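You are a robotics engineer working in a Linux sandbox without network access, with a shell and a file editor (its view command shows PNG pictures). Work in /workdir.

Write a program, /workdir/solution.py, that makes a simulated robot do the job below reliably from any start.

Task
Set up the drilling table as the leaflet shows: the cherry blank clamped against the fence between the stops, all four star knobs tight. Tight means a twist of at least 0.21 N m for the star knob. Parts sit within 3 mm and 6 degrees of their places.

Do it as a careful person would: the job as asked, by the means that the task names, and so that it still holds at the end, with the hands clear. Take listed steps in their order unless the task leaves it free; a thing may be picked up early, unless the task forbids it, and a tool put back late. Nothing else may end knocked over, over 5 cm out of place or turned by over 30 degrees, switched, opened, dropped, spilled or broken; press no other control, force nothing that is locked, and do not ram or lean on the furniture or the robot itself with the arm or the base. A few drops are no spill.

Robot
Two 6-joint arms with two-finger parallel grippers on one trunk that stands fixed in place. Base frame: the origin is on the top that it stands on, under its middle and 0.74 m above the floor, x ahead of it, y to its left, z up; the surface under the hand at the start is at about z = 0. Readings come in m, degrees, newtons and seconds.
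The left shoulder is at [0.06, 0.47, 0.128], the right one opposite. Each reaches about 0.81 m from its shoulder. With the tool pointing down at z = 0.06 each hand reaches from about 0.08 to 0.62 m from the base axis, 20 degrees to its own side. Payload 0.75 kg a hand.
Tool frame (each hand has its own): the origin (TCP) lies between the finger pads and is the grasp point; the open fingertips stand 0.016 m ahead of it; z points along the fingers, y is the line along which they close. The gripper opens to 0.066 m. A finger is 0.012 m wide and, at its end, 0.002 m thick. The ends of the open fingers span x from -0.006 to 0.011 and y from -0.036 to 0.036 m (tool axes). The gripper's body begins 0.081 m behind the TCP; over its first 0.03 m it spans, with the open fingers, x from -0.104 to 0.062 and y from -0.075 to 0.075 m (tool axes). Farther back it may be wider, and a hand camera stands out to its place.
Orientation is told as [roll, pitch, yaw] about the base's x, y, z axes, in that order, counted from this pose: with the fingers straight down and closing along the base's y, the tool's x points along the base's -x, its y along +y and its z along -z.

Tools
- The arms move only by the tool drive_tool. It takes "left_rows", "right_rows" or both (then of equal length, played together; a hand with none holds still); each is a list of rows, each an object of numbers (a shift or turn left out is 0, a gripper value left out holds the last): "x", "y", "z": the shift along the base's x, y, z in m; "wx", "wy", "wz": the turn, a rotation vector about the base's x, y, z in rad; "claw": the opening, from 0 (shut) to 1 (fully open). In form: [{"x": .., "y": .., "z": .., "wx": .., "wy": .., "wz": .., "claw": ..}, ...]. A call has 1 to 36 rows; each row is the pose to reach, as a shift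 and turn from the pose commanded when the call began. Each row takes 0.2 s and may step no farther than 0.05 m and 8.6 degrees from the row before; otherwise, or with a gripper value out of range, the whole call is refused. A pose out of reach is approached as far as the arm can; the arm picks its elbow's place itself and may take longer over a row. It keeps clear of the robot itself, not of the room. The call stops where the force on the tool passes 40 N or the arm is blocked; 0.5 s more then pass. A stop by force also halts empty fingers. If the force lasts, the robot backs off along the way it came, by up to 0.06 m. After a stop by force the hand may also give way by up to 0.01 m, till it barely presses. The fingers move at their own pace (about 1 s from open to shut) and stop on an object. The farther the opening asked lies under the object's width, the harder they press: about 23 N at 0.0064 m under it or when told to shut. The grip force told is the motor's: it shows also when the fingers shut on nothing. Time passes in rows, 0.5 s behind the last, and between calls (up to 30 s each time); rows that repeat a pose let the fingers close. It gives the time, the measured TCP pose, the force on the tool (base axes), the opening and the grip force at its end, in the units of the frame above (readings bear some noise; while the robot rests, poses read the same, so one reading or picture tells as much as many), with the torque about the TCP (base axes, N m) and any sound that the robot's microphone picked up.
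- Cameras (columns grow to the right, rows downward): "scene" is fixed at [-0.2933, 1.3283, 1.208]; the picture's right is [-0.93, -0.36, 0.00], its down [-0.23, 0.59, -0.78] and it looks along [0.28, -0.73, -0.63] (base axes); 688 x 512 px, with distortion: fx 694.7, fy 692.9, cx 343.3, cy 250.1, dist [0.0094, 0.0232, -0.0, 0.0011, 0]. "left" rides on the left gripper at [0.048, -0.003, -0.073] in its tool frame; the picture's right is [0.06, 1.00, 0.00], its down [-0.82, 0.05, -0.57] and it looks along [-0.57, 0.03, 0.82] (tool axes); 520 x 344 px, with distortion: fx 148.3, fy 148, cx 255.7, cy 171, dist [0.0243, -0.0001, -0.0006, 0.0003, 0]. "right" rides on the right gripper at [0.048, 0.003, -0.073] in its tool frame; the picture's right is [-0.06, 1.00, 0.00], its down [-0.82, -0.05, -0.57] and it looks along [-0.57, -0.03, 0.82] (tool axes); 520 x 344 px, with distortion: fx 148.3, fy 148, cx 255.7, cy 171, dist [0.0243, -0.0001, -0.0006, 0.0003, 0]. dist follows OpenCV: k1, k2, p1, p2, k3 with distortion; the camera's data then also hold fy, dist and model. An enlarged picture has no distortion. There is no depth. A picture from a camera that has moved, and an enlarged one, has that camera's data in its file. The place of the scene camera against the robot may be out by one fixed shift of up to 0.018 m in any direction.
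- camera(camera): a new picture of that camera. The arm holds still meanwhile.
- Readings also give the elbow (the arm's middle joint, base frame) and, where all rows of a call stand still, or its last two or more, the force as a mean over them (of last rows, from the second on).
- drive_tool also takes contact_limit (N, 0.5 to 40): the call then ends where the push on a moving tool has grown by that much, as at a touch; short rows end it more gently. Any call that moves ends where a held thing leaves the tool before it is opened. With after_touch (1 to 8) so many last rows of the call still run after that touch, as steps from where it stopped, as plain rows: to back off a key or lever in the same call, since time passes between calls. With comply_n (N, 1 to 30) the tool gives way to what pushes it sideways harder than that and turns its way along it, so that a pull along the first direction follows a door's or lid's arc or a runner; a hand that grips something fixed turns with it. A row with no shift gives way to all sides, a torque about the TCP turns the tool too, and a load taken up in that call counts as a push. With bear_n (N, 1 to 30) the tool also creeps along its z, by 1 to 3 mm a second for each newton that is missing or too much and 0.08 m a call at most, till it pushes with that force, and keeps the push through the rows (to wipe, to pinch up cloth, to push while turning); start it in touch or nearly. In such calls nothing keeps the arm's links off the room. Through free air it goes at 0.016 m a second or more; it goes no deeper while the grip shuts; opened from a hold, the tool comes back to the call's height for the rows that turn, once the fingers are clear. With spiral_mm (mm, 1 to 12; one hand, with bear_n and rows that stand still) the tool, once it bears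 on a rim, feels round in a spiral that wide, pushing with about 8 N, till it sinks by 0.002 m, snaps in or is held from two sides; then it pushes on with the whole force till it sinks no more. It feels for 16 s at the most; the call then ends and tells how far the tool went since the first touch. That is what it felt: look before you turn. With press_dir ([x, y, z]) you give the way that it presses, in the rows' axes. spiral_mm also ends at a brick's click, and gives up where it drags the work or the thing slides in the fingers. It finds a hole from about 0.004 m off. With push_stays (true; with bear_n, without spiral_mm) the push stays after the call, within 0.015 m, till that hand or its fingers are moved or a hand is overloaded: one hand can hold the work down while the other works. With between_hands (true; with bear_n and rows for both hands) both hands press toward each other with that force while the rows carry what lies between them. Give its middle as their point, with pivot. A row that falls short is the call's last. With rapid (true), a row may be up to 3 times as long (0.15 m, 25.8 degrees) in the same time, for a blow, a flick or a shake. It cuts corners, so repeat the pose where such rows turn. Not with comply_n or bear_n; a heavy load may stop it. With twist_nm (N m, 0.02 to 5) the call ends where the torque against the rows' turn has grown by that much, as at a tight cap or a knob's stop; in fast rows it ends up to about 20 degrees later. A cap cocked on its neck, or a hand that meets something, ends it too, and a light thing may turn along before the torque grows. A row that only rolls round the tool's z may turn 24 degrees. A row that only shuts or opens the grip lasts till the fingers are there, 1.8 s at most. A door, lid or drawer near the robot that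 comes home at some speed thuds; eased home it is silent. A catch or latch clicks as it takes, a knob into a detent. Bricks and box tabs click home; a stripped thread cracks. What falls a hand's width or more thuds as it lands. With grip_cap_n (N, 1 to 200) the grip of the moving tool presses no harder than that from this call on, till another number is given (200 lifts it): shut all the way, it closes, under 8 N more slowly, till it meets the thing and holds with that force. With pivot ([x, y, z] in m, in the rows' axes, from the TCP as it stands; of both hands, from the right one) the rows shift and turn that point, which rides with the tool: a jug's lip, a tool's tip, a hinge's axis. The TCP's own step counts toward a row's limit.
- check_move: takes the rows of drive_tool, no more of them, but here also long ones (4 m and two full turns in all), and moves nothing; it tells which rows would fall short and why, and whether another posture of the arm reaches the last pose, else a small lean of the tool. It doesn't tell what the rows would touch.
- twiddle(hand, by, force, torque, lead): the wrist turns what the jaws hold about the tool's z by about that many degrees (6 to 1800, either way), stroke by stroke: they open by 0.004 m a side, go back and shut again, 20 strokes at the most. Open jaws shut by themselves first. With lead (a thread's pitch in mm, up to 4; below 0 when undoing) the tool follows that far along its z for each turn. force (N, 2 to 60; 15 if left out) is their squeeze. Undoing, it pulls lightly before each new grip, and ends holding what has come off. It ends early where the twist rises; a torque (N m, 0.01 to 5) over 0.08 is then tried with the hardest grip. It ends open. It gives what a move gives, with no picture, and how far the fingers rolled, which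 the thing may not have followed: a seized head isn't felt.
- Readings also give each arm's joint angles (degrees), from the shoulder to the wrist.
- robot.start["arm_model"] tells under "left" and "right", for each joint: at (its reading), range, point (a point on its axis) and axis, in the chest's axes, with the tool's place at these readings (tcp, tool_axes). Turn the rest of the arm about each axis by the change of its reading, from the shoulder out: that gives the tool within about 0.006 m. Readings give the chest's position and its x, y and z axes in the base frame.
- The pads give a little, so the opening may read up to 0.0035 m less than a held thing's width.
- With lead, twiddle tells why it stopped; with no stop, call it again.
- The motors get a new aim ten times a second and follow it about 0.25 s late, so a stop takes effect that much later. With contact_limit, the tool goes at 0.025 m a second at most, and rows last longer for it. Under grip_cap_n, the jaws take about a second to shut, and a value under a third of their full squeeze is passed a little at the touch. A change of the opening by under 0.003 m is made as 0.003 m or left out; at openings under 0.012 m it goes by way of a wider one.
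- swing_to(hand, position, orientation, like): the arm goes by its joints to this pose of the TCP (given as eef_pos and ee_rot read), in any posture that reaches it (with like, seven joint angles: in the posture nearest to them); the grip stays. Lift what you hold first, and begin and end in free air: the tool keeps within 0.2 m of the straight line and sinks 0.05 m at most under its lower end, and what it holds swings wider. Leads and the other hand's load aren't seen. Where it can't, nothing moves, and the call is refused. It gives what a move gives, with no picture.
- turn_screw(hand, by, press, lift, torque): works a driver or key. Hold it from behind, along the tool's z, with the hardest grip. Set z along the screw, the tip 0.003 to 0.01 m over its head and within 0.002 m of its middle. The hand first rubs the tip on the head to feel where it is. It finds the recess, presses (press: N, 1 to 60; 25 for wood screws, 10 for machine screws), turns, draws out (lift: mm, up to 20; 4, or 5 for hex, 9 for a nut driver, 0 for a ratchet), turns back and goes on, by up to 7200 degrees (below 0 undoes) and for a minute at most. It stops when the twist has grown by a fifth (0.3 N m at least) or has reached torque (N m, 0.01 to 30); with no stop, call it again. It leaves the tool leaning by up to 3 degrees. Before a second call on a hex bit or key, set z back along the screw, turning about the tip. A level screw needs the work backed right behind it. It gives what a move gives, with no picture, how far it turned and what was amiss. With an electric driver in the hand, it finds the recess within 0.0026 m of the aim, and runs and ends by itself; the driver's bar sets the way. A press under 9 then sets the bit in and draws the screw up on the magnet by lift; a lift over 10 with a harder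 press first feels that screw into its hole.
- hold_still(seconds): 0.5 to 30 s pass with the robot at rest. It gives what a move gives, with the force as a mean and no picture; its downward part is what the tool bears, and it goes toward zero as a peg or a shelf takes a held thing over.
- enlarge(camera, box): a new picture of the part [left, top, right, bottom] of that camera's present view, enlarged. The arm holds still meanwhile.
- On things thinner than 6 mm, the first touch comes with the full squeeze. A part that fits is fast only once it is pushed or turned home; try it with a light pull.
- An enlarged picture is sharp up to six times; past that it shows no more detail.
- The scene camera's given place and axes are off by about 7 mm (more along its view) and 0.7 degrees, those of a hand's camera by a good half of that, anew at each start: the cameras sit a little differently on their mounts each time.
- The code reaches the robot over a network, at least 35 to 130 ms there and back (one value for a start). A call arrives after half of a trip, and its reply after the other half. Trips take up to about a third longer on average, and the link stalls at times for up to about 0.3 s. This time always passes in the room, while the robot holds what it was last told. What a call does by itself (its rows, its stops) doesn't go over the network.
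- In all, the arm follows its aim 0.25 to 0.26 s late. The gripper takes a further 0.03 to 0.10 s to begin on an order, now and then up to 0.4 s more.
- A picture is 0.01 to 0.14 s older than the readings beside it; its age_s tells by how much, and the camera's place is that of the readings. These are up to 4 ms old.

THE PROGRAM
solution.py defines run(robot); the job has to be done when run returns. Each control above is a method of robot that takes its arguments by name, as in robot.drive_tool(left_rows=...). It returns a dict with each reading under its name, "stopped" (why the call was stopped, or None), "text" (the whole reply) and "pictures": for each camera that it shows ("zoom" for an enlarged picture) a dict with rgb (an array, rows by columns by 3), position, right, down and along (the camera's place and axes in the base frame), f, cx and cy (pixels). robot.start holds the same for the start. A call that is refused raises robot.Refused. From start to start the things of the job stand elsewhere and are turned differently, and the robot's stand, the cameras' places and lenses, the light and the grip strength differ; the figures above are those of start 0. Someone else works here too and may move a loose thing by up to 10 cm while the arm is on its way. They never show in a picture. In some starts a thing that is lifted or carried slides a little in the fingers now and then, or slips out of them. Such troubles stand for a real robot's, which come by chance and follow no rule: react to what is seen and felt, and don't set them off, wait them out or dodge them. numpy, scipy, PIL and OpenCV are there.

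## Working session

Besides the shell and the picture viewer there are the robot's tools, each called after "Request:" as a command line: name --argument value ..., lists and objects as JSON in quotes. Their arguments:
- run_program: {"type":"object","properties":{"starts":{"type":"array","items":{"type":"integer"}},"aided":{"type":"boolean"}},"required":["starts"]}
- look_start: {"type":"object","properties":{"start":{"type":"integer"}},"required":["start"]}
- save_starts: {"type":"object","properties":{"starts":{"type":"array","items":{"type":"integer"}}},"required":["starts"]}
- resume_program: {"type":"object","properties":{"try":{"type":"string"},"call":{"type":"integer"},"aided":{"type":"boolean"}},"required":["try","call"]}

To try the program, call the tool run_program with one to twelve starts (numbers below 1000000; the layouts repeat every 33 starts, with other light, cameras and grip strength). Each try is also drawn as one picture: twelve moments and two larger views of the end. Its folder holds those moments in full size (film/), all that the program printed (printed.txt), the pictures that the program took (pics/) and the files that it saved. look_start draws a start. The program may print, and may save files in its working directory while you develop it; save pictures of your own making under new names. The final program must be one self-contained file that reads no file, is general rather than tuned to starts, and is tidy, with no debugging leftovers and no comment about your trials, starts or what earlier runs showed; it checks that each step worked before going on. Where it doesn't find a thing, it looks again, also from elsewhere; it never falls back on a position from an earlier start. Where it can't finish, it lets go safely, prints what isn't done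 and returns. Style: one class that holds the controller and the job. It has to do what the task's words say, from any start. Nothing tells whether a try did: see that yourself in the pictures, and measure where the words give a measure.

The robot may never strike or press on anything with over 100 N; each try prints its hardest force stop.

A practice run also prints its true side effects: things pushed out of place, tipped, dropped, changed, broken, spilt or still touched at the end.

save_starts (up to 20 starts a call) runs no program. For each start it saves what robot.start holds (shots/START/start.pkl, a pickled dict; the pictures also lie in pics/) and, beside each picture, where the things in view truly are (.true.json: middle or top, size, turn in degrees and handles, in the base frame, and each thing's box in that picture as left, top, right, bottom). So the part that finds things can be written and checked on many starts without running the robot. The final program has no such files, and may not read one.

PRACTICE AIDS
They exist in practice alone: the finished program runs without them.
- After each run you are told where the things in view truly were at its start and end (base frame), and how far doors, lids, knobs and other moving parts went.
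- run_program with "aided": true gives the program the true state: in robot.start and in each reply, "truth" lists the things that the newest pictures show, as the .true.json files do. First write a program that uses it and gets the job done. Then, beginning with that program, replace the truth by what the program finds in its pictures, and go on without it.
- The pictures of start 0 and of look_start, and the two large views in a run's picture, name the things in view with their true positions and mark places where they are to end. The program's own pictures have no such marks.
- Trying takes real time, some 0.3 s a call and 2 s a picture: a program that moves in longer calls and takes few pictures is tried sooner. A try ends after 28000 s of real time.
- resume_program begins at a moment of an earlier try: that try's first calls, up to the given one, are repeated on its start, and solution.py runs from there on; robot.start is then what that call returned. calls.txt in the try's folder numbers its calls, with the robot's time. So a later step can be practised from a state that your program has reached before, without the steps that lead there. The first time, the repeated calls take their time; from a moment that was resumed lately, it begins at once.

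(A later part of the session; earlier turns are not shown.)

```bash
cd /workdir; ls; ls dev; wc -l src/*; cat mk.sh; cat src/00_head.py src/10_models.py
```

```text
__pycache__
dev
mk.sh
pics
runs
shots
solution.py
src
start0
v
a1.py
a2.py
base.py
c1.pkl
c1.py
c2.py
c3.py
c4.py
c5.pkl
c5.py
c6.py
c7.py
cov.py
d1.py
d2.py
d3.py
d4.py
d5.py
d6.py
d7.py
d8.py
d9.py
ds.sh
e1.py
e2.py
e3.py
e4.py
e5.py
e6.py
ed.py
f1.py
f2.py
f3.py
fake.py
geo.py
harness.py
k1.py
k10.py
k11.py
k12.py
k13.py
k14.py
k15.py
k2.py
k20.py
k3.py
k4.py
k5.py
k6.py
k7.py
k8.py
k9.py
kin.py
lib.py
mont.py
new.py
old_head.py
old_vision.py
pl.sh
plot.py
replay.py
resume.py
s1.py
s2.py
s3.pkl
s3.py
s4.py
s5.py
s6.py
s7.py
s8.py
s9.py
src_030
st.py
state.py
sum.sh
t1.py
tr.sh
trace.py
u.py
x1.py
x10.py
x11.py
x2.py
x3.py
x4.py
x5.py
x6.py
x7.py
x8.py
x9.py
  123 src/00_head.py
  202 src/10_models.py
  229 src/20_vision.py
  134 src/25_spot.py
  226 src/30_arm.py
  346 src/40_job.py
  293 src/50_pick.py
  214 src/60_knob.py
 1767 total
#!/bin/sh
cd /workdir
if [ -n "$2" ]; then python3 dev/resume.py $2 $3; S=dev/state.py; fi
if [ -n "$1" ]; then cat src/*.py dev/harness.py dev/trace.py $S dev/$1.py > solution.py; else cat src/*.py > solution.py; fi; python3 -m py_compile solution.py
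"""Sets up the drilling table: insert, fence, knobs, stops, blank, risers, hold-down arms, knobs.

Every part is found, and every fit is aimed, by matching the edges of a small model of it to
the pictures of the hand cameras. The table serves as the target on which the arms calibrate
themselves. Poses are 4 x 4 matrices; lengths are in metres, except in the models' drawings.
"""
from itertools import product

import cv2
import numpy as np
from scipy.linalg import block_diag
from scipy.ndimage import gaussian_filter1d
from scipy.spatial import ConvexHull
from scipy.spatial.transform import Rotation

X, Y, Z = np.eye(3)
DEG = np.pi / 180
MM = 1e-3
DOWN = np.diag([-1.0, 1.0, -1.0, 1.0])      # the tool with its fingers straight down


class Record:
    """A bundle of named values."""

    def __init__(self, **values):
        vars(self).update(values)


# ---------------------------------------------------------------- poses

def shift(x=0.0, y=0.0, z=0.0):
    pose = np.eye(4)
    pose[:3, 3] = x, y, z
    return pose


def turn(axis, angle, about=(0.0, 0.0, 0.0)):
    pose = np.eye(4)
    pose[:3, :3] = cv2.Rodrigues(np.asarray(axis, float) * angle)[0]
    pose[:3, 3] = about - pose[:3, :3] @ about
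    return pose


def flat(x, y, yaw=0.0, z=0.0):
    return shift(x, y, z) @ turn(Z, yaw)


def tool_pose(place, yaw, tilt=0.0):
    """The tool with its camera facing along yaw and its fingers tilted that way."""
    return shift(*place) @ turn(Z, yaw) @ turn(Y, -tilt) @ DOWN


def inverse(pose):
    back = np.eye(4)
    back[:3, :3] = pose[:3, :3].T
    back[:3, 3] = -pose[:3, :3].T @ pose[:3, 3]
    return back


def carry(pose, points):
    return np.asarray(points) @ pose[:3, :3].T + pose[:3, 3]


def from_vector(vector):
    """The pose of a shift and a rotation vector."""
    return shift(*vector[:3]) @ turn(vector[3:], 1.0)


def to_vector(pose):
    return gap(np.eye(4), pose)


def gap(start, goal):
    """Shift and rotation vector, in base axes, that lead from one pose to another."""
    return np.concatenate([goal[:3, 3] - start[:3, 3], cv2.Rodrigues(goal[:3, :3] @ start[:3, :3].T)[0].ravel()])


def moved(pose, step):
    """The pose after a shift and a turn about its own origin, both in base axes."""
    result = turn(step[3:], 1.0) @ pose
    result[:3, 3] = pose[:3, 3] + step[:3]
    return result


def line(start, goal, stride):
    """Poses along the straight way from one pose to another, without the first."""
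    step = gap(start, goal)
    count = int(max(norm(step[:3]) / stride, norm(step[3:]) / (6 * DEG))) + 1
    return [moved(start, share * step) for share in np.linspace(0, 1, count + 1)[1:]]


def raised(pose, height):
    return shift(z=height) @ pose


def slid(pose, x, y, yaw=0.0):
    """The pose after a level shift and a turn about the vertical through its own origin."""
    return moved(pose, np.array([x, y, 0, 0, 0, yaw]))


def heading(pose):
    return np.arctan2(pose[1, 0] - pose[0, 1], pose[0, 0] + pose[1, 1])


def lean(pose):
    return np.arccos(np.clip(pose[2, 2], -1, 1))


def wrap(angle, period=2 * np.pi):
    return (angle + period / 2) % period - period / 2


def unit(vectors):
    return vectors / np.maximum(np.linalg.norm(vectors, axis=-1, keepdims=True), 1e-12)


def norm(vector):
    return float(np.linalg.norm(vector))


def doubt_of(shifts, turns):
    """The covariance of a pose from its spread in millimetres and in degrees."""
    return np.diag(np.square(np.r_[np.broadcast_to(shifts, 3) * MM, np.broadcast_to(turns, 3) * DEG]))


# ---------------------------------------------------------------- models, drawn in millimetres

EDGE_STEP = 1.0 * MM
# Red, green, blue, and how far the brightness may be off (as a logarithm).
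BENCH, BLACK, HOLE, MASK = (112, 112, 112, 0.45), (28, 28, 28, 0.4), (14, 10, 8, 0.3), (20, 20, 20, 9.0)
BEIGE, POCKET, BLUE = (200, 192, 165, 0.1), (110, 105, 90, 1.0), (35, 90, 175, 0.7)
MAPLE, CHERRY, WALNUT = (235, 195, 140, 0.1), (190, 126, 86, 0.15), (122, 85, 68, 0.15)
FIBRE, RED, GREY = (145, 106, 72, 0.15), (190, 55, 42, 0.15), (70, 70, 72, 0.6)
STEEL, BRASS, PAPER = (140, 140, 140, 0.8), (95, 75, 30, 0.7), (225, 218, 212, 0.3)

TOP, TRACK, REAR, FRONT, PIN = 30, 70, 70, -45, 135.5     # table top, tracks, studs, fence pins
REAR_TIP, FRONT_TIP = 88.2, 78.4                          # tips of the studs


def solid(corners, colour):
    corners = np.asarray(corners, float) * MM
    middle = (corners.min(0) + corners.max(0)) / 2
    return Record(planes=np.unique(ConvexHull(corners).equations.round(9), axis=0), corners=corners,
                  middle=middle, radius=np.linalg.norm(corners - middle, axis=1).max(), colour=colour)


def both(half, middle=0.0):
    return middle - half, middle + half


def box(xs, ys, zs, colour):
    return solid([(x, y, z) for x in xs for y in ys for z in zs], colour)


def circle(x, y, z, radius, count=24):
    angles = np.arange(count) * 2 * np.pi / count
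    return np.c_[x + radius * np.cos(angles), y + radius * np.sin(angles), np.full(count, z)]


def rod(x, y, radius, zs, colour):
    return solid(np.vstack([circle(x, y, z, radius, 12) for z in zs]), colour)


def loop(corners):
    corners = np.asarray(corners, float)
    return list(zip(corners, np.roll(corners, -1, 0)))


def mirrored(half):
    return list(half) + [(-a, b) for a, b in half[::-1]]


def extruded(profile, axis, ends):
    """The edges of a profile that is drawn out along an axis."""
    first, last = (np.insert(np.asarray(profile, float), axis, end, 1) for end in ends)
    return loop(first) + loop(last) + list(zip(first, last))


def make_model(solids, lines=(), rods=(), holes=(), mass=0.0, top=0.0, grips=(), topples=(), **traits):
    """Convex solids, points along their edges, and the ways in which the thing can lie.

    Rods and holes stand upright. topples lists, from the best to the worst, the other ways to lie: the axis and
    the angle that the thing is tipped by, and the grips that it then offers. A grip is the fingers' heading, the
    width between them, their tips' x from the thing's middle and their height, and any extra effort.
    """
    lines, solids = list(lines), list(solids)
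    for x, y, radius, low, high in rods:
        solids.append(solid(np.vstack([circle(x, y, low, radius, 12), circle(x, y, high - 1.2, radius, 12),
                                       circle(x, y, high, radius - 0.9, 12)]), STEEL))
    for x, y, radius, low, high in holes:
        solids.append(rod(x, y, radius, (low - 0.02, high + 0.02), HOLE))
        lines += loop(circle(x, y, low, radius)) + loop(circle(x, y, high, radius))
    points, tangents = [np.empty((0, 3))], [np.empty((0, 3))]
    for start, end in np.array(lines, float) * MM:
        count = max(1, round(norm(end - start) / EDGE_STEP))
        points.append(start + ((np.arange(count) + 0.5) / count)[:, None] * (end - start))
        tangents.append(np.tile(unit(end - start), (count, 1)))
    corners = np.vstack([piece.corners for piece in solids])
    middle = (corners.min(0) + corners.max(0)) / 2
    lyings = [Record(pose=shift(*-middle[:2]), top=top, grips=grips)]
    for axis, angle, *offered in topples:
        pose = turn(axis, angle * DEG) @ shift(*-middle)
        heights = carry(pose, corners)[:, 2]
        lyings.append(Record(pose=raised(pose, -heights.min()), top=np.ptp(heights) / MM, grips=offered))
    return Record(solids=solids, points=np.vstack(points), tangents=np.vstack(tangents), rods=np.array(rods) * MM,
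                  corners=corners, middle=middle, radius=np.linalg.norm(corners - middle, axis=1).max(),
                  mass=mass, top=top, lyings=lyings, **traits)


def table_model():
    xs, pocket, recess, inner, floor = both(110), both(28.7, 20), both(14.2, 20), TRACK - 10.5, TOP - 18
    half = [(28.7, 28.7), (14.2, 28.7), (14.2, 46.1)]
    cross = [(20 + x, y) for x, y in mirrored(half) + [(-x, -y) for x, y in mirrored(half)]]
    solids = [box(xs, both(170), (0, floor), POCKET), box((xs[0], pocket[0]), both(inner), (0, TOP), BEIGE),
              box((pocket[1], xs[1]), both(inner), (0, TOP), BEIGE)]
    lines = loop([(x, y, TOP) for x, y in mirrored([(109.8, -170), (109.8, 170)])])
    lines += loop([(x, y, TOP) for x, y in cross]) + loop([(x, y, floor) for x, y in cross])
    rods = []
    for side in (-1, 1):
        y, notch = side * TRACK, (side * 28.7, side * 46.1)
        solids += [box(xs, (side * (TRACK + 10.5), side * 170), (0, TOP), BEIGE),
                   box(pocket, (notch[1], side * inner), (0, TOP), BEIGE),
                   box((pocket[0], recess[0]), notch, (0, TOP), BEIGE), box((recess[1], pocket[1]), notch, (0, TOP), BEIGE),
                   box(xs, both(10.5, y), (0, TOP - 5.7), BEIGE), box(xs, both(10.5, y), (TOP - 5.7, TOP - 5.5), BLUE)]
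        for edge in (-1, 1):
            solids.append(box(xs, (y + edge * 5, y + edge * 10.5), (TOP - 5.5, TOP), BLUE))
            lines.append([(x, y + edge * 10.5, TOP) for x in xs])
        for x, tip in ((REAR, REAR_TIP), (FRONT, FRONT_TIP)):
            rods.append((x, y, 3.9, TOP - 5.5, tip))
            lines += loop(circle(x, y, tip, 3.0, 16))
    return make_model(solids, lines, rods, name="drilling table", symmetry=1, colour=BLUE, top=TOP)


def block_model(name, half_x, half_y, height, colour, **traits):
    return make_model([box(both(half_x), both(half_y), (0, height), colour)],
                      extruded(mirrored([(half_x, -half_y), (half_x, half_y)]), 2, (0, height)),
                      name=name, colour=colour, top=height, **traits)


def fence_model():
    xs = both(20)
    solids = [box(xs, both(165), (10, 45), MAPLE)] + [box(xs, (side * 15, side * 165), (0, 10), MAPLE) for side in (-1, 1)]
    return make_model(solids, extruded(mirrored([(15, 10), (15, 0), (165, 0), (165, 45)]), 0, xs),
                      rods=[(0, y, 3.9, 45, 57) for y in both(PIN)], holes=[(0, y, 4.8, 0, 45) for y in both(TRACK)],
                      name="maple fence", symmetry=2, colour=MAPLE, top=45, mass=0.4, grips=[(90, 40, 0, 22)],
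                      topples=[(Y, 35), (Y, 90, (90, 35, -1, 24))])


def stop_model():
    ys = both(15)
    solids = [box(both(38), ys, (45, 58), RED)] + [box((side * 20.8, side * 38), ys, (0, 45), RED) for side in (-1, 1)]
    return make_model(solids, extruded(mirrored([(20.8, 45), (20.8, 0), (38, 0), (38, 58)]), 1, ys),
                      holes=[(0, 0, 4.8, 45, 58)], name="stop block", symmetry=2, colour=RED, top=58, grips=[(0, 30, 0, 48)],
                      topples=[(Y, 90), (X, 90, (0, 58, 29, 9), (0, 58, -29, 9)), (X, 180, (0, 30, 29, 34))])


def riser_model():
    xs = both(20)
    solids = [box(xs, both(19), (5, 24), WALNUT), box(xs, both(4.55), (0, 5), WALNUT)]
    solids += [box(xs, (side * 11.4, side * 19), (24, 30), WALNUT) for side in (-1, 1)]
    profile = mirrored([(4.55, 0), (4.55, 5), (19, 5), (19, 30), (11.4, 30), (11.4, 24)])
    return make_model(solids, extruded(profile, 0, xs), holes=[(0, 0, 4.65, 0, 24)], name="walnut riser", symmetry=2,
                      colour=WALNUT, top=30, grips=[(0, 38, 0, 11), (90, 40, 0, 11)],
                      topples=[(Y, 90), (X, 90), (X, 180, (0, 38, 0, 6), (90, 40, 0, 6))])


def clamp_model():
    body, nose = [(-20, 0), (50.3, 0), (50.3, 16), (-20, 16)], [(50.3, 0), (74, 0), (74, 6.3), (50.3, 15.8)]
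    solids = [solid([(x, y, z) for x, z in profile for y in both(half)], BLUE) for profile, half in ((body, 11), (nose, 10.3))]
    return make_model(solids, extruded(body, 1, both(11)) + extruded(nose, 1, both(10.3)), holes=[(0, 0, 5.0, 0, 16)],
                      name="hold-down arm", symmetry=1, colour=BLUE, top=16, grips=[(0, 22, 6, 4), (180, 22, 6, 4)],
                      topples=[(Y, -90), (X, 90, (0, 16, 0, 6), (180, 16, 0, 6)), (X, -90, (0, 16, 0, 6), (180, 16, 0, 6)),
                               (X, 180, (0, 22, 0, 3), (180, 22, 0, 3))])


def knob_model():
    star = circle(0, 0, 0, 1, 36)[:, :2] * np.tile([19, 17.8, 15.35, 14.35, 15.35, 17.8], 6)[:, None]
    lobes = [solid([(x, y, z) for x, y in [(0, 0), *np.roll(star, 3 - 6 * lobe, 0)[:7]] for z in (9.2, 21.2)], GREY)
             for lobe in range(6)]
    lines = loop([(x, y, 21.2) for x, y in star]) + loop([(x, y, 9.2) for x, y in star]) + loop(circle(0, 0, 0, 10.3))
    return make_model(lobes + [rod(0, 0, 10.3, (0, 9.2), BRASS)], lines, holes=[(0, 0, 3.5, 0, 9), (0, 0, 4.8, 9, 21.2)],
                      name="star knob", symmetry=6, colour=GREY, top=21.2, grips=[(30, 32, 0, 6), (0, 38, 0, 6, 3)],
                      topples=[(Y, 54), (Y, 90), (Y, 180, (0, 38, 0, 2))])


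def leaflet_model():
    profile = [(0, 0), (193, 0), (147, 265)]
    return make_model([solid([(x, y, z) for x, z in profile for y in both(210)], PAPER)],
                      loop([(0, -210, 0), (0, 210, 0), (147, 210, 265), (147, -210, 265)]), name="leaflet")


def stand_model():
    """The robot's mast and the pedestals of its arms."""
    solids = [rod(0, 0, 52, (0, 35), MASK), rod(0, 0, 34, (35, 100), MASK), rod(0, 0, 22, (100, 500), MASK)]
    for y in both(470):
        solids += [rod(60, y, 105, (0, 8), BENCH), rod(60, y, 62, (0, 140), MASK)]
    return make_model(solids)


def finger_model(opening, margin=0.0):
    """Both fingers in the tool's frame; with a margin, as a mask that also covers their roots."""
    solids, lines = [], []
    for side in (-1, 1):
        def place(x, y, z):
            return np.array([x, side * (opening / MM / 2 + y), z])
        near, near_out, far = place(7.7, 0, 16.1), place(7.7, 2.1, 16.1), place(-2.2, 0, 16.1)
        back, shoulder = place(-26.3, 6.6, -52), place(18.1, 24.9, -36)
        corners = [near, near_out, far, place(-2.2, 2.1, 16.1), back, place(-26.3, 24.9, -52), shoulder, place(18.1, 5, -36)]
        if margin:
            root = [place(x, y, z) for x, z in ((18, -31), (28, -42), (28, -60), (-27, -52), (0, -80), (-27, -80)) for y in (4, 36)]
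            solids += [solid([corner + way * margin for corner in piece for way in (X, -X, Y, -Y, Z)], MASK)
                       for piece in (corners, root)]
        else:
            solids.append(solid(corners, BLACK))
            lines += [(near, far), (far, far + 0.7 * (back - far)), (near_out, near_out + 0.6 * (shoulder - near_out))]
    return make_model(solids, lines)


TABLE, FENCE, STOP, RISER = table_model(), fence_model(), stop_model(), riser_model()
CLAMP, KNOB = clamp_model(), knob_model()
INSERT = block_model("backer insert", 27.9, 27.9, 17.8, FIBRE, symmetry=4, grips=[(0, 56, 0, 5)], topples=[(X, 90)])
BLANK = block_model("cherry blank", 27.4, 119.5, 19, CHERRY, symmetry=2, mass=0.14, grips=[(90, 55, 0, 5)],
                    topples=[(Y, 50), (Y, 90, (90, 19, 0, 38))])
RACK, LEAFLET, STAND = block_model("rack", 70, 28, 11.5, FIBRE, symmetry=2), leaflet_model(), stand_model()
KIT = ((FENCE, 1), (BLANK, 1), (RACK, 1), (STOP, 2), (CLAMP, 2), (INSERT, 1), (RISER, 2), (KNOB, 4))
```

```bash
cd /workdir; cat src/20_vision.py src/25_spot.py
```

```text
# ---------------------------------------------------------------- matching models to pictures

CHANNELS = np.array([[1 / 3, 1 / 3, 1 / 3], [0.7, 0.0, -0.7], [0.4, -0.8, 0.4]], np.float32)


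def make_view(picture, pose, balance=1.0):
    """A picture without distortion, as brightness and two colour channels, with its camera's pose."""
    rgb, f = np.ascontiguousarray(picture["rgb"]), picture["f"]
    centre, valid = np.array([picture["cx"], picture["cy"]], float), np.ones(rgb.shape[:2], np.uint8)
    if "dist" in picture:
        lens = np.array([[f, 0, centre[0]], [0, picture["fy"], centre[1]], [0, 0, 1]])
        ideal = np.array([[f, 0, centre[0]], [0, f, centre[1]], [0, 0, 1]])
        maps = cv2.initUndistortRectifyMap(lens, np.asarray(picture["dist"], float), None, ideal,
                                           rgb.shape[1::-1], cv2.CV_32FC1)
        rgb = cv2.remap(rgb, *maps, cv2.INTER_CUBIC, borderMode=cv2.BORDER_REPLICATE)
        valid = cv2.remap(valid, *maps, cv2.INTER_NEAREST)
    rgb = (rgb * balance).astype(np.float32)
    return Record(rgb=rgb, image=rgb @ CHANNELS.T, f=f, centre=centre, size=np.array(rgb.shape[1::-1]),
                  valid=cv2.erode(valid, np.ones((9, 9), np.uint8), borderValue=0) > 0, pose=pose,
                  reach=9.0, masks=[])


def project(view, points):
    """Pixels and depths of points."""
    local = carry(inverse(view.pose), points)
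    depth = np.maximum(local[..., 2], 5 * MM)
    return view.f * local[..., :2] / depth[..., None] + view.centre, local[..., 2]


def rays(view, pixels):
    local = np.concatenate([(pixels - view.centre) / view.f, np.ones_like(pixels[..., :1])], -1)
    return unit(local @ view.pose[:3, :3].T)


def inside(view, pixels):
    index = np.clip(pixels, 0, view.size - 1).astype(int)
    return view.valid[index[..., 1], index[..., 0]]


def sample(image, pixels):
    """Interpolated values at a rows x columns x 2 array of pixels."""
    return cv2.remap(image, pixels.astype(np.float32), None, cv2.INTER_LINEAR, borderMode=cv2.BORDER_REPLICATE)


def cast(bodies, origin, directions):
    """What rays meet first: distance, expected colour, doubt in its brightness, and which body."""
    count = len(directions)
    distance, owner = np.full(count, np.inf), np.full(count, -1)
    colour, doubt = np.tile(np.array(BENCH[:3], float), (count, 1)), np.full(count, BENCH[3])
    normal = np.tile(Z, (count, 1))
    for number, (model, pose) in enumerate(bodies):
        start, ways = carry(inverse(pose), origin), directions @ pose[:3, :3]
        offset = model.middle - start
        if not np.any(offset @ offset - (ways @ offset) ** 2 < model.radius ** 2):
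            continue
        for piece in model.solids:
            offset = piece.middle - start
            near = np.flatnonzero(offset @ offset - (ways @ offset) ** 2 < piece.radius ** 2)
            if not len(near):
                continue
            rate = ways[near] @ piece.planes[:, :3].T
            reach = -(piece.planes[:, :3] @ start + piece.planes[:, 3]) / np.where(rate == 0, 1e-12, rate)
            entries = np.where(rate < 0, reach, -np.inf)
            entry = entries.max(1)
            hit = (entry < np.where(rate >= 0, reach, np.inf).min(1)) & (entry > 0) & (entry < distance[near])
            near = near[hit]
            distance[near], owner[near] = entry[hit], number
            colour[near], doubt[near] = piece.colour[:3], piece.colour[3]
            normal[near] = piece.planes[entries[hit].argmax(1), :3] @ pose[:3, :3].T
    upward = np.clip(normal[:, 2], 0, 1)
    return Record(distance=distance, owner=owner, normal=normal, doubt=doubt + 0.3 * (1 - upward),
                  colour=colour * (0.45 + 0.55 * upward)[:, None])


def clearance(points, bodies):
    """How far the nearest of these points lies from the bodies, up to 3 cm; below zero inside one."""
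    least = 30 * MM
    for model, pose in bodies:
        local = carry(inverse(pose), points)
        if np.linalg.norm(local - model.middle, axis=1).min() < model.radius + least:
            for piece in model.solids:
                least = min(least, (local @ piece.planes[:, :3].T + piece.planes[:, 3]).max(1).min())
    return least


def tint(colour):
    """Colour without brightness."""
    channels = (np.asarray(colour, float) + 6) @ CHANNELS.T
    return channels[..., 1:] / channels[..., :1]


def visible_edges(view, bodies, others=(), spacing=4.0):
    """The edge points of bodies that the view shows, with the contrast to expect across each."""
    eye = view.pose[:3, 3]
    points, tangents, steps = [], [], []
    for model, pose in bodies:
        own, along = model.points, model.tangents
        local = carry(inverse(pose), eye)
        for x, y, radius, low, high in model.rods:
            side = unit(np.cross(Z, local - (x, y, 0))) * radius
            line = np.array([[x, y, z] for z in np.arange(low + EDGE_STEP / 2, high - 2 * MM, EDGE_STEP)])
            own = np.vstack([own, line + side, line - side])
            along = np.vstack([along, np.tile(Z, (2 * len(line), 1))])
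        points.append(carry(pose, own))
        tangents.append(along @ pose[:3, :3].T)
        steps.append(np.arange(len(own)))
    points, tangents, steps = np.vstack(points), np.vstack(tangents), np.concatenate(steps)
    pixels, depth = project(view, points)
    run = project(view, points + EDGE_STEP * tangents)[0] - pixels
    length = np.maximum(np.linalg.norm(run, axis=1), 1e-6)
    keep = (depth > 0.02) & inside(view, pixels) & (steps * 0.618034 % 1 < length / spacing)
    points, pixels, run = points[keep], pixels[keep], unit(run[keep])
    normals = np.c_[-run[:, 1], run[:, 0]]
    everything = list(bodies) + list(others) + view.masks
    reach = np.linalg.norm(points - eye, axis=1)
    seen = cast(everything, eye, unit(points - eye)).distance > reach - 0.8 * MM
    points, pixels, normals = points[seen], pixels[seen], normals[seen]
    ahead, behind = (cast(everything, eye, rays(view, pixels + side * normals)) for side in (1.5, -1.5))
    change = (ahead.colour - behind.colour) @ CHANNELS.T
    hue = tint(ahead.colour) - tint(behind.colour)
    ratio = np.abs(np.log(ahead.colour.mean(1) / behind.colour.mean(1)))
    sure = ratio > np.hypot(ahead.doubt, behind.doubt)
    coloured = np.linalg.norm(hue, axis=1) > 0.22
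    contrast = np.where(coloured[:, None], np.c_[np.zeros(len(hue)), unit(hue)], X)
    contrast = unit(np.where(sure[:, None], unit(change) + 0.7 * coloured[:, None] * contrast, contrast))
    real = (ratio > 0.02) | coloured | (np.sum(ahead.normal * behind.normal, 1) < 0.95)
    real &= np.maximum(ahead.doubt, behind.doubt) < MASK[3]
    return Record(points=points[real], pixels=pixels[real], normals=normals[real], contrast=contrast[real],
                  signed=(sure | coloured)[real])


def pixel_rates(view, points, normals, frame):
    """How fast edge points cross their edges in the picture as the frame shifts and turns."""
    local = carry(inverse(view.pose), points)
    across = np.c_[normals, -np.sum(normals * local[:, :2], 1) / local[:, 2]] * (view.f / local[:, 2:])
    across = across @ view.pose[:3, :3].T @ frame[:3, :3]
    return np.c_[across, np.cross(carry(inverse(frame), points), across)]


def edge_peaks(view, edges, reach):
    """Places and strengths (0 to 1) of the contrast steps on a line across each edge point."""
    offsets = np.arange(-reach - 2, reach + 3.0)
    lines = edges.pixels[:, None] + offsets[:, None] * edges.normals[:, None]
    along = (edges.normals[:, ::-1] * (1, -1))[:, None]
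    profile = sum(sample(view.image, lines + side * along) for side in (-2, -1, 0, 1, 2)) / 5
    slope = np.einsum("nkc,nc->nk", gaussian_filter1d(profile, 0.9, axis=1, order=1), edges.contrast)
    slope = np.where(edges.signed[:, None], slope, np.abs(slope))
    before, here, after = slope[:, :-2], slope[:, 1:-1], slope[:, 2:]
    peak = (here > before) & (here >= after) & (here > 1.0)
    places = offsets[1:-1] + np.where(peak, 0.5 * (before - after) / np.minimum(before - 2 * here + after, -1e-6), 0)
    return places, np.where(peak, here ** 2 / (here ** 2 + 3.0 ** 2), 0.0)


def refine(views, bodies, frame, doubt, others=(), start=np.eye(4), reaches=(8, 4, 3)):
    """Moves rigidly joined bodies onto their edges in the views.

    doubt is the covariance of their place, along and about the axes of frame. The result holds the
    move, the share of their edges that was found, and the doubt that remains.
    """
    total, prior = to_vector(inverse(frame) @ start @ frame), np.linalg.inv(doubt)
    result = Record(move=start, share=0.0, count=0, doubt=doubt)
    for reach in reaches:
        found = []
        for view in views:
            edges = visible_edges(view, [(model, result.move @ pose) for model, pose in bodies], others)
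            if len(edges.points) >= 8:
                found.append((pixel_rates(view, edges.points, edges.normals, result.move @ frame),
                              *edge_peaks(view, edges, reach)))
        if not found:
            return Record(move=start, share=0.0, count=0, doubt=doubt)
        rates, places, strengths = map(np.concatenate, zip(*found))
        rows, step = np.arange(len(places)), np.zeros(6)
        noise = 0.5 ** 2 * max(len(rows) / 25, 1)
        for width in np.geomspace(reach / 1.5, 0.8, 8):
            votes = strengths * np.exp(-0.5 * ((places - (rates @ step)[:, None]) / width) ** 2)
            best = votes.argmax(1)
            weights = votes[rows, best] / noise
            information = rates.T @ (weights[:, None] * rates) + prior
            step = np.linalg.solve(information, rates.T @ (weights * places[rows, best]) - prior @ total)
        total = to_vector(from_vector(total) @ from_vector(step))
        result = Record(move=frame @ from_vector(total) @ inverse(frame), share=float(votes[rows, best].mean()),
                        count=len(rows), doubt=np.linalg.inv(information))
    return result


def edge_scores(view, edges, pixels, blur):
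    """How well the edges, drawn at each of many sets of pixels, lie on contrast in the view."""
    smooth = cv2.GaussianBlur(view.image, (0, 0), blur)
    across, down = (np.einsum("hnc,nc->hn", sample(cv2.Sobel(smooth, cv2.CV_32F, *way, scale=blur / 8), pixels), edges.contrast)
                    for way in ((1, 0), (0, 1)))
    slope = across * edges.normals[:, 0] + down * edges.normals[:, 1]
    stray = np.abs(across * edges.normals[:, 1] - down * edges.normals[:, 0])
    slope = np.maximum(np.where(edges.signed, slope, np.abs(slope)) - stray, 0)
    return np.mean(inside(view, pixels) * slope ** 2 / (slope ** 2 + 4.0 ** 2), 1)


def search(view, bodies, frame, doubt, others=(), keep=3):
    """The best few of many trial moves, drawn from the doubt and then from around the best."""
    edges = visible_edges(view, bodies, others)
    if len(edges.points) < 12:
        return []
    chosen = slice(None, None, len(edges.points) // 140 + 1)
    edges = Record(**{name: value[chosen] for name, value in vars(edges).items()})
    local = carry(inverse(frame), edges.points)
    spread = np.random.default_rng(0).standard_normal((1500, 6)) @ np.linalg.cholesky(doubt).T
    steps = 1.2 * spread
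    for blur, narrowing in ((4.0, 0.35), (2.0, 0.0)):
        points = local @ Rotation.from_rotvec(steps[:, 3:]).as_matrix().transpose(0, 2, 1) + steps[:, None, :3]
        pixels = project(view, carry(frame, points))[0]
        scores, found = edge_scores(view, edges, pixels, blur), []
        while len(found) < (2 * keep if narrowing else keep) and (not found or scores.max() > 0):
            found.append(scores.argmax())
            scores[np.linalg.norm(pixels - pixels[found[-1]], axis=2).mean(1) < 1.5 * blur] = 0
        steps = np.resize(steps[found], spread.shape) + narrowing * spread
    return [frame @ from_vector(step) @ inverse(frame) for step in steps[:len(found)]]


def match(views, bodies, frame, doubt, others=(), enough=0.8):
    """The best fit of the bodies within the doubt; the first view is the widest."""
    def merit(other):
        step = to_vector(inverse(frame) @ other.move @ frame)
        return other.share * min(other.count / max(fit.count, 30), 1) - 0.008 * step @ np.linalg.solve(doubt, step)

    fit = refine(views[:1], bodies, frame, doubt, others)
    if fit.share < enough:
        fit = max([fit] + [refine(views[:1], bodies, frame, doubt, others, start, (5, 3))
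                           for start in search(views[0], bodies, frame, doubt, others)], key=merit)
    return refine(views, bodies, frame, doubt, others, fit.move) if len(views) > 1 else fit


# ---------------------------------------------------------------- finding things on the bench

CELL = 2.5 * MM
GROUND = np.stack(np.meshgrid(np.arange(-0.22, 0.8, CELL), np.arange(-0.76, 0.76, CELL), [0.0], indexing="ij"), -1)[:, :, 0]


def hide(view, bodies):
    """Notes how far the view reaches before it meets these bodies."""
    pixels = np.stack(np.meshgrid(*(np.arange(2.0, side, 4) for side in view.size)), -1)
    reach = cast(bodies, view.pose[:3, 3], rays(view, pixels).reshape(-1, 3)).distance.reshape(pixels.shape[:2])
    view.reach = np.minimum(view.reach, reach.clip(0, 9)).astype(np.float32)


def seen_from_above(view, places):
    """The colours of these places in the view, and how well it shows each of them (0 to 1)."""
    pixels, depth = project(view, places)
    offsets = view.pose[:3, 3] - places
    distance = np.linalg.norm(offsets, axis=2)
    free = sample(cv2.erode(view.reach, None), pixels / 4 - 0.5) > distance - 4 * MM
    steep = offsets[..., 2] / distance
    return sample(view.rgb, pixels), ((depth > 0) & inside(view, pixels) & free & (steep > 0.55)) * steep ** 12


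def likeness(colour, colours):
    """How much each cell has this colour's hue, from 0 to 1. Brass may also glare white."""
    tints = (tint(colours) @ (1, 1j)) / (tint(colour[:3]) @ (1, 1j))
    leeway = np.interp(colours.max(2), (200, 245), (7 * DEG, 30 * DEG))
    like = np.exp(-0.5 * (np.angle(tints) / leeway) ** 2) * np.clip(np.abs(tints) * 3 - 0.7, 0, 1)
    return np.maximum(like, np.interp(colours.mean(2), (185, 220), (0, colour is BRASS)))


def knob_likeness(colours, upright):
    """A knob is nearly as grey as the bench: it is known by its dark hole, by its brass hub or by its shade."""
    light = np.log(np.maximum(colours.mean(2), 0) + 5)
    if upright > 0.9:
        return np.clip((cv2.erode(light, cv2.circle(np.zeros((9, 9), np.uint8), (4, 4), 4, 1)) - light) / 0.6, 0, 1)
    shade = np.clip((cv2.morphologyEx(light, cv2.MORPH_CLOSE, np.ones((21, 21), np.uint8)) - light) / 0.5 - 0.4, 0, 1)
    return np.maximum(likeness(BRASS, colours), shade * (upright > -0.9))


def footprint(model, pose):
    """The cells that show the model's colour from above, and those of a band around them."""
    reach = int(model.radius / CELL) + 8
    free = np.ones((2 * reach + 1, 2 * reach + 1), np.uint8)
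    for piece in model.solids:
        if piece.colour is model.colour:
            cells = np.round(carry(pose, piece.corners)[:, 1::-1] / CELL + reach).astype(np.int32)
            cv2.fillConvexPoly(free, cv2.convexHull(cells), 0)
    outside = cv2.distanceTransform(free, cv2.DIST_L2, 3) * CELL
    top = outside == 0
    if model is KNOB and abs(pose[2, 2]) > 0.9:
        top = np.hypot(*np.indices(free.shape) - reach) * CELL < (4 if pose[2, 2] > 0 else 10) * MM
    return [(mask / mask.sum()).astype(np.float32) for mask in (top, np.abs(outside - 8.5 * MM) < 5 * MM)]


def stands_free(model, pose, others):
    core = [model.middle + way * 8 * MM for way in (X, -X, Y, -Y)] + [model.solids[0].middle]
    return clearance(carry(pose, core), others) > 0


def spot(views, model, lying, ground, others, keep):
    """Where patches of the model's colour and outline lie on free ground, as (score, pose) pairs."""
    upright = lying.pose[2, 2]
    like, weight = np.zeros((2, *ground.shape[:2]), np.float32)
    for view in views:
        middle = ((view.pose[:2, 3] - ground[0, 0, :2]) / CELL).astype(int)
        window = tuple(slice(max(cell - 150, 0), cell + 150) for cell in middle)
        colours, shown = seen_from_above(view, ground[window] + lying.top * MM * Z)
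        if shown.any():
            like[window] += shown * (knob_likeness(colours, upright) if model is KNOB else likeness(model.colour, colours))
            weight[window] += shown
    layers = like / np.maximum(weight, 1e-9), (weight > 0).astype(np.float32)
    period = 2 * np.pi / (max(model.symmetry, 2) if abs(upright) > 0.9 else 1)
    yaws = [0.0] if model is KNOB else np.arange(0, period, min(15 * DEG, 12 * MM / model.radius))
    poses, scores = [turn(Z, yaw) @ lying.pose for yaw in yaws], []
    for pose in poses:
        on_top, top_shown, on_band, band_shown = (cv2.filter2D(layer, -1, cells, borderType=cv2.BORDER_CONSTANT)
                                                  for cells in footprint(model, pose) for layer in layers)
        scores.append((on_top / np.maximum(top_shown, 0.4) - on_band / np.maximum(band_shown, 0.4)) * top_shown.clip(0) ** 0.5)
    scores, best = np.max(scores, 0), np.argmax(scores, 0)
    found = []
    while len(found) < keep and scores.max() > (0.12 if model is KNOB and upright > 0.9 else 0.3):
        cell = np.unravel_index(scores.argmax(), scores.shape)
        pose = shift(*ground[cell]) @ poses[best[cell]]
        free = stands_free(model, pose, others)
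        if free:
            found.append((float(scores[cell]), pose))
        scores[np.linalg.norm(ground - ground[cell], axis=2) < (max(25 * MM, 0.8 * model.radius) if free else 10 * MM)] = 0
    return found


def toppled(pose):
    return lean(pose) > 28 * DEG


def ways_to_lie(model, pose):
    """The poses that share this one's outline but differ in their edges."""
    middle = carry(pose, model.middle)
    if model is RISER and not toppled(pose):     # it may rest on its tongue alone, or on an edge as well
        upright = [flat(*middle[:2], heading(pose) + yaw, pose[2, 3]) for yaw in (0, np.pi / 2)]
        return [pose] + [each @ turn(X, tilt * DEG, model.middle) for each in upright for tilt in (0, -20, 20)]
    step = 45 if model is KNOB else 90 if model is RISER else 180
    span = 180 if model.symmetry > 1 and abs(pose[2, 2]) > 0.9 else 360
    return [turn(Z, yaw * DEG, middle) @ pose for yaw in range(0, span, step)]


def identify(views, model, pose, doubt, others):
    """The way of lying that fits the views best, as a fit that also holds the pose."""
    fits = []
    for each in ways_to_lie(model, pose):
        fits.append(match(views, [(model, each)], shift(*carry(each, model.middle)), doubt, others))
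        fits[-1].pose = fits[-1].move @ each
    return max(fits, key=lambda fit: fit.share)


def likeliest(view, model, fits, others):
    """Of the fits of a thing, the one that agrees best with the view in its edges and its colour."""
    hue = BRASS if model is KNOB else model.colour
    corners = np.clip(project(view, np.vstack([carry(fit.pose, model.corners) for fit in fits]))[0], 0, view.size - 1)
    pixels = np.stack(np.meshgrid(*np.linspace(corners.min(0), corners.max(0), 80).T), -1)
    seen, ways = likeness(hue, sample(view.rgb, pixels)), rays(view, pixels).reshape(-1, 3)
    drawn = [cast([(model, fit.pose)] + others + view.masks, view.pose[:3, 3], ways) for fit in fits]
    area = max(np.median([np.sum(each.owner == 0) for each in drawn]), 1)
    misses = [np.abs(likeness(hue, each.colour.reshape(80, 80, 3)) - seen)[inside(view, pixels)].sum() / area for each in drawn]
    return max(zip(fits, misses), key=lambda pair: pair[0].share - pair[1] / 2)[0]


def best_views(views, model, pose):
    """The views in the order of how much they show of a thing, and from how near."""
    corners = carry(pose, model.corners[::len(model.corners) // 40 + 1])[None]
    corners[..., 2] = corners[..., 2].max()
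    return sorted(views, key=lambda view: -np.mean(seen_from_above(view, corners)[1] ** 0.1))
```

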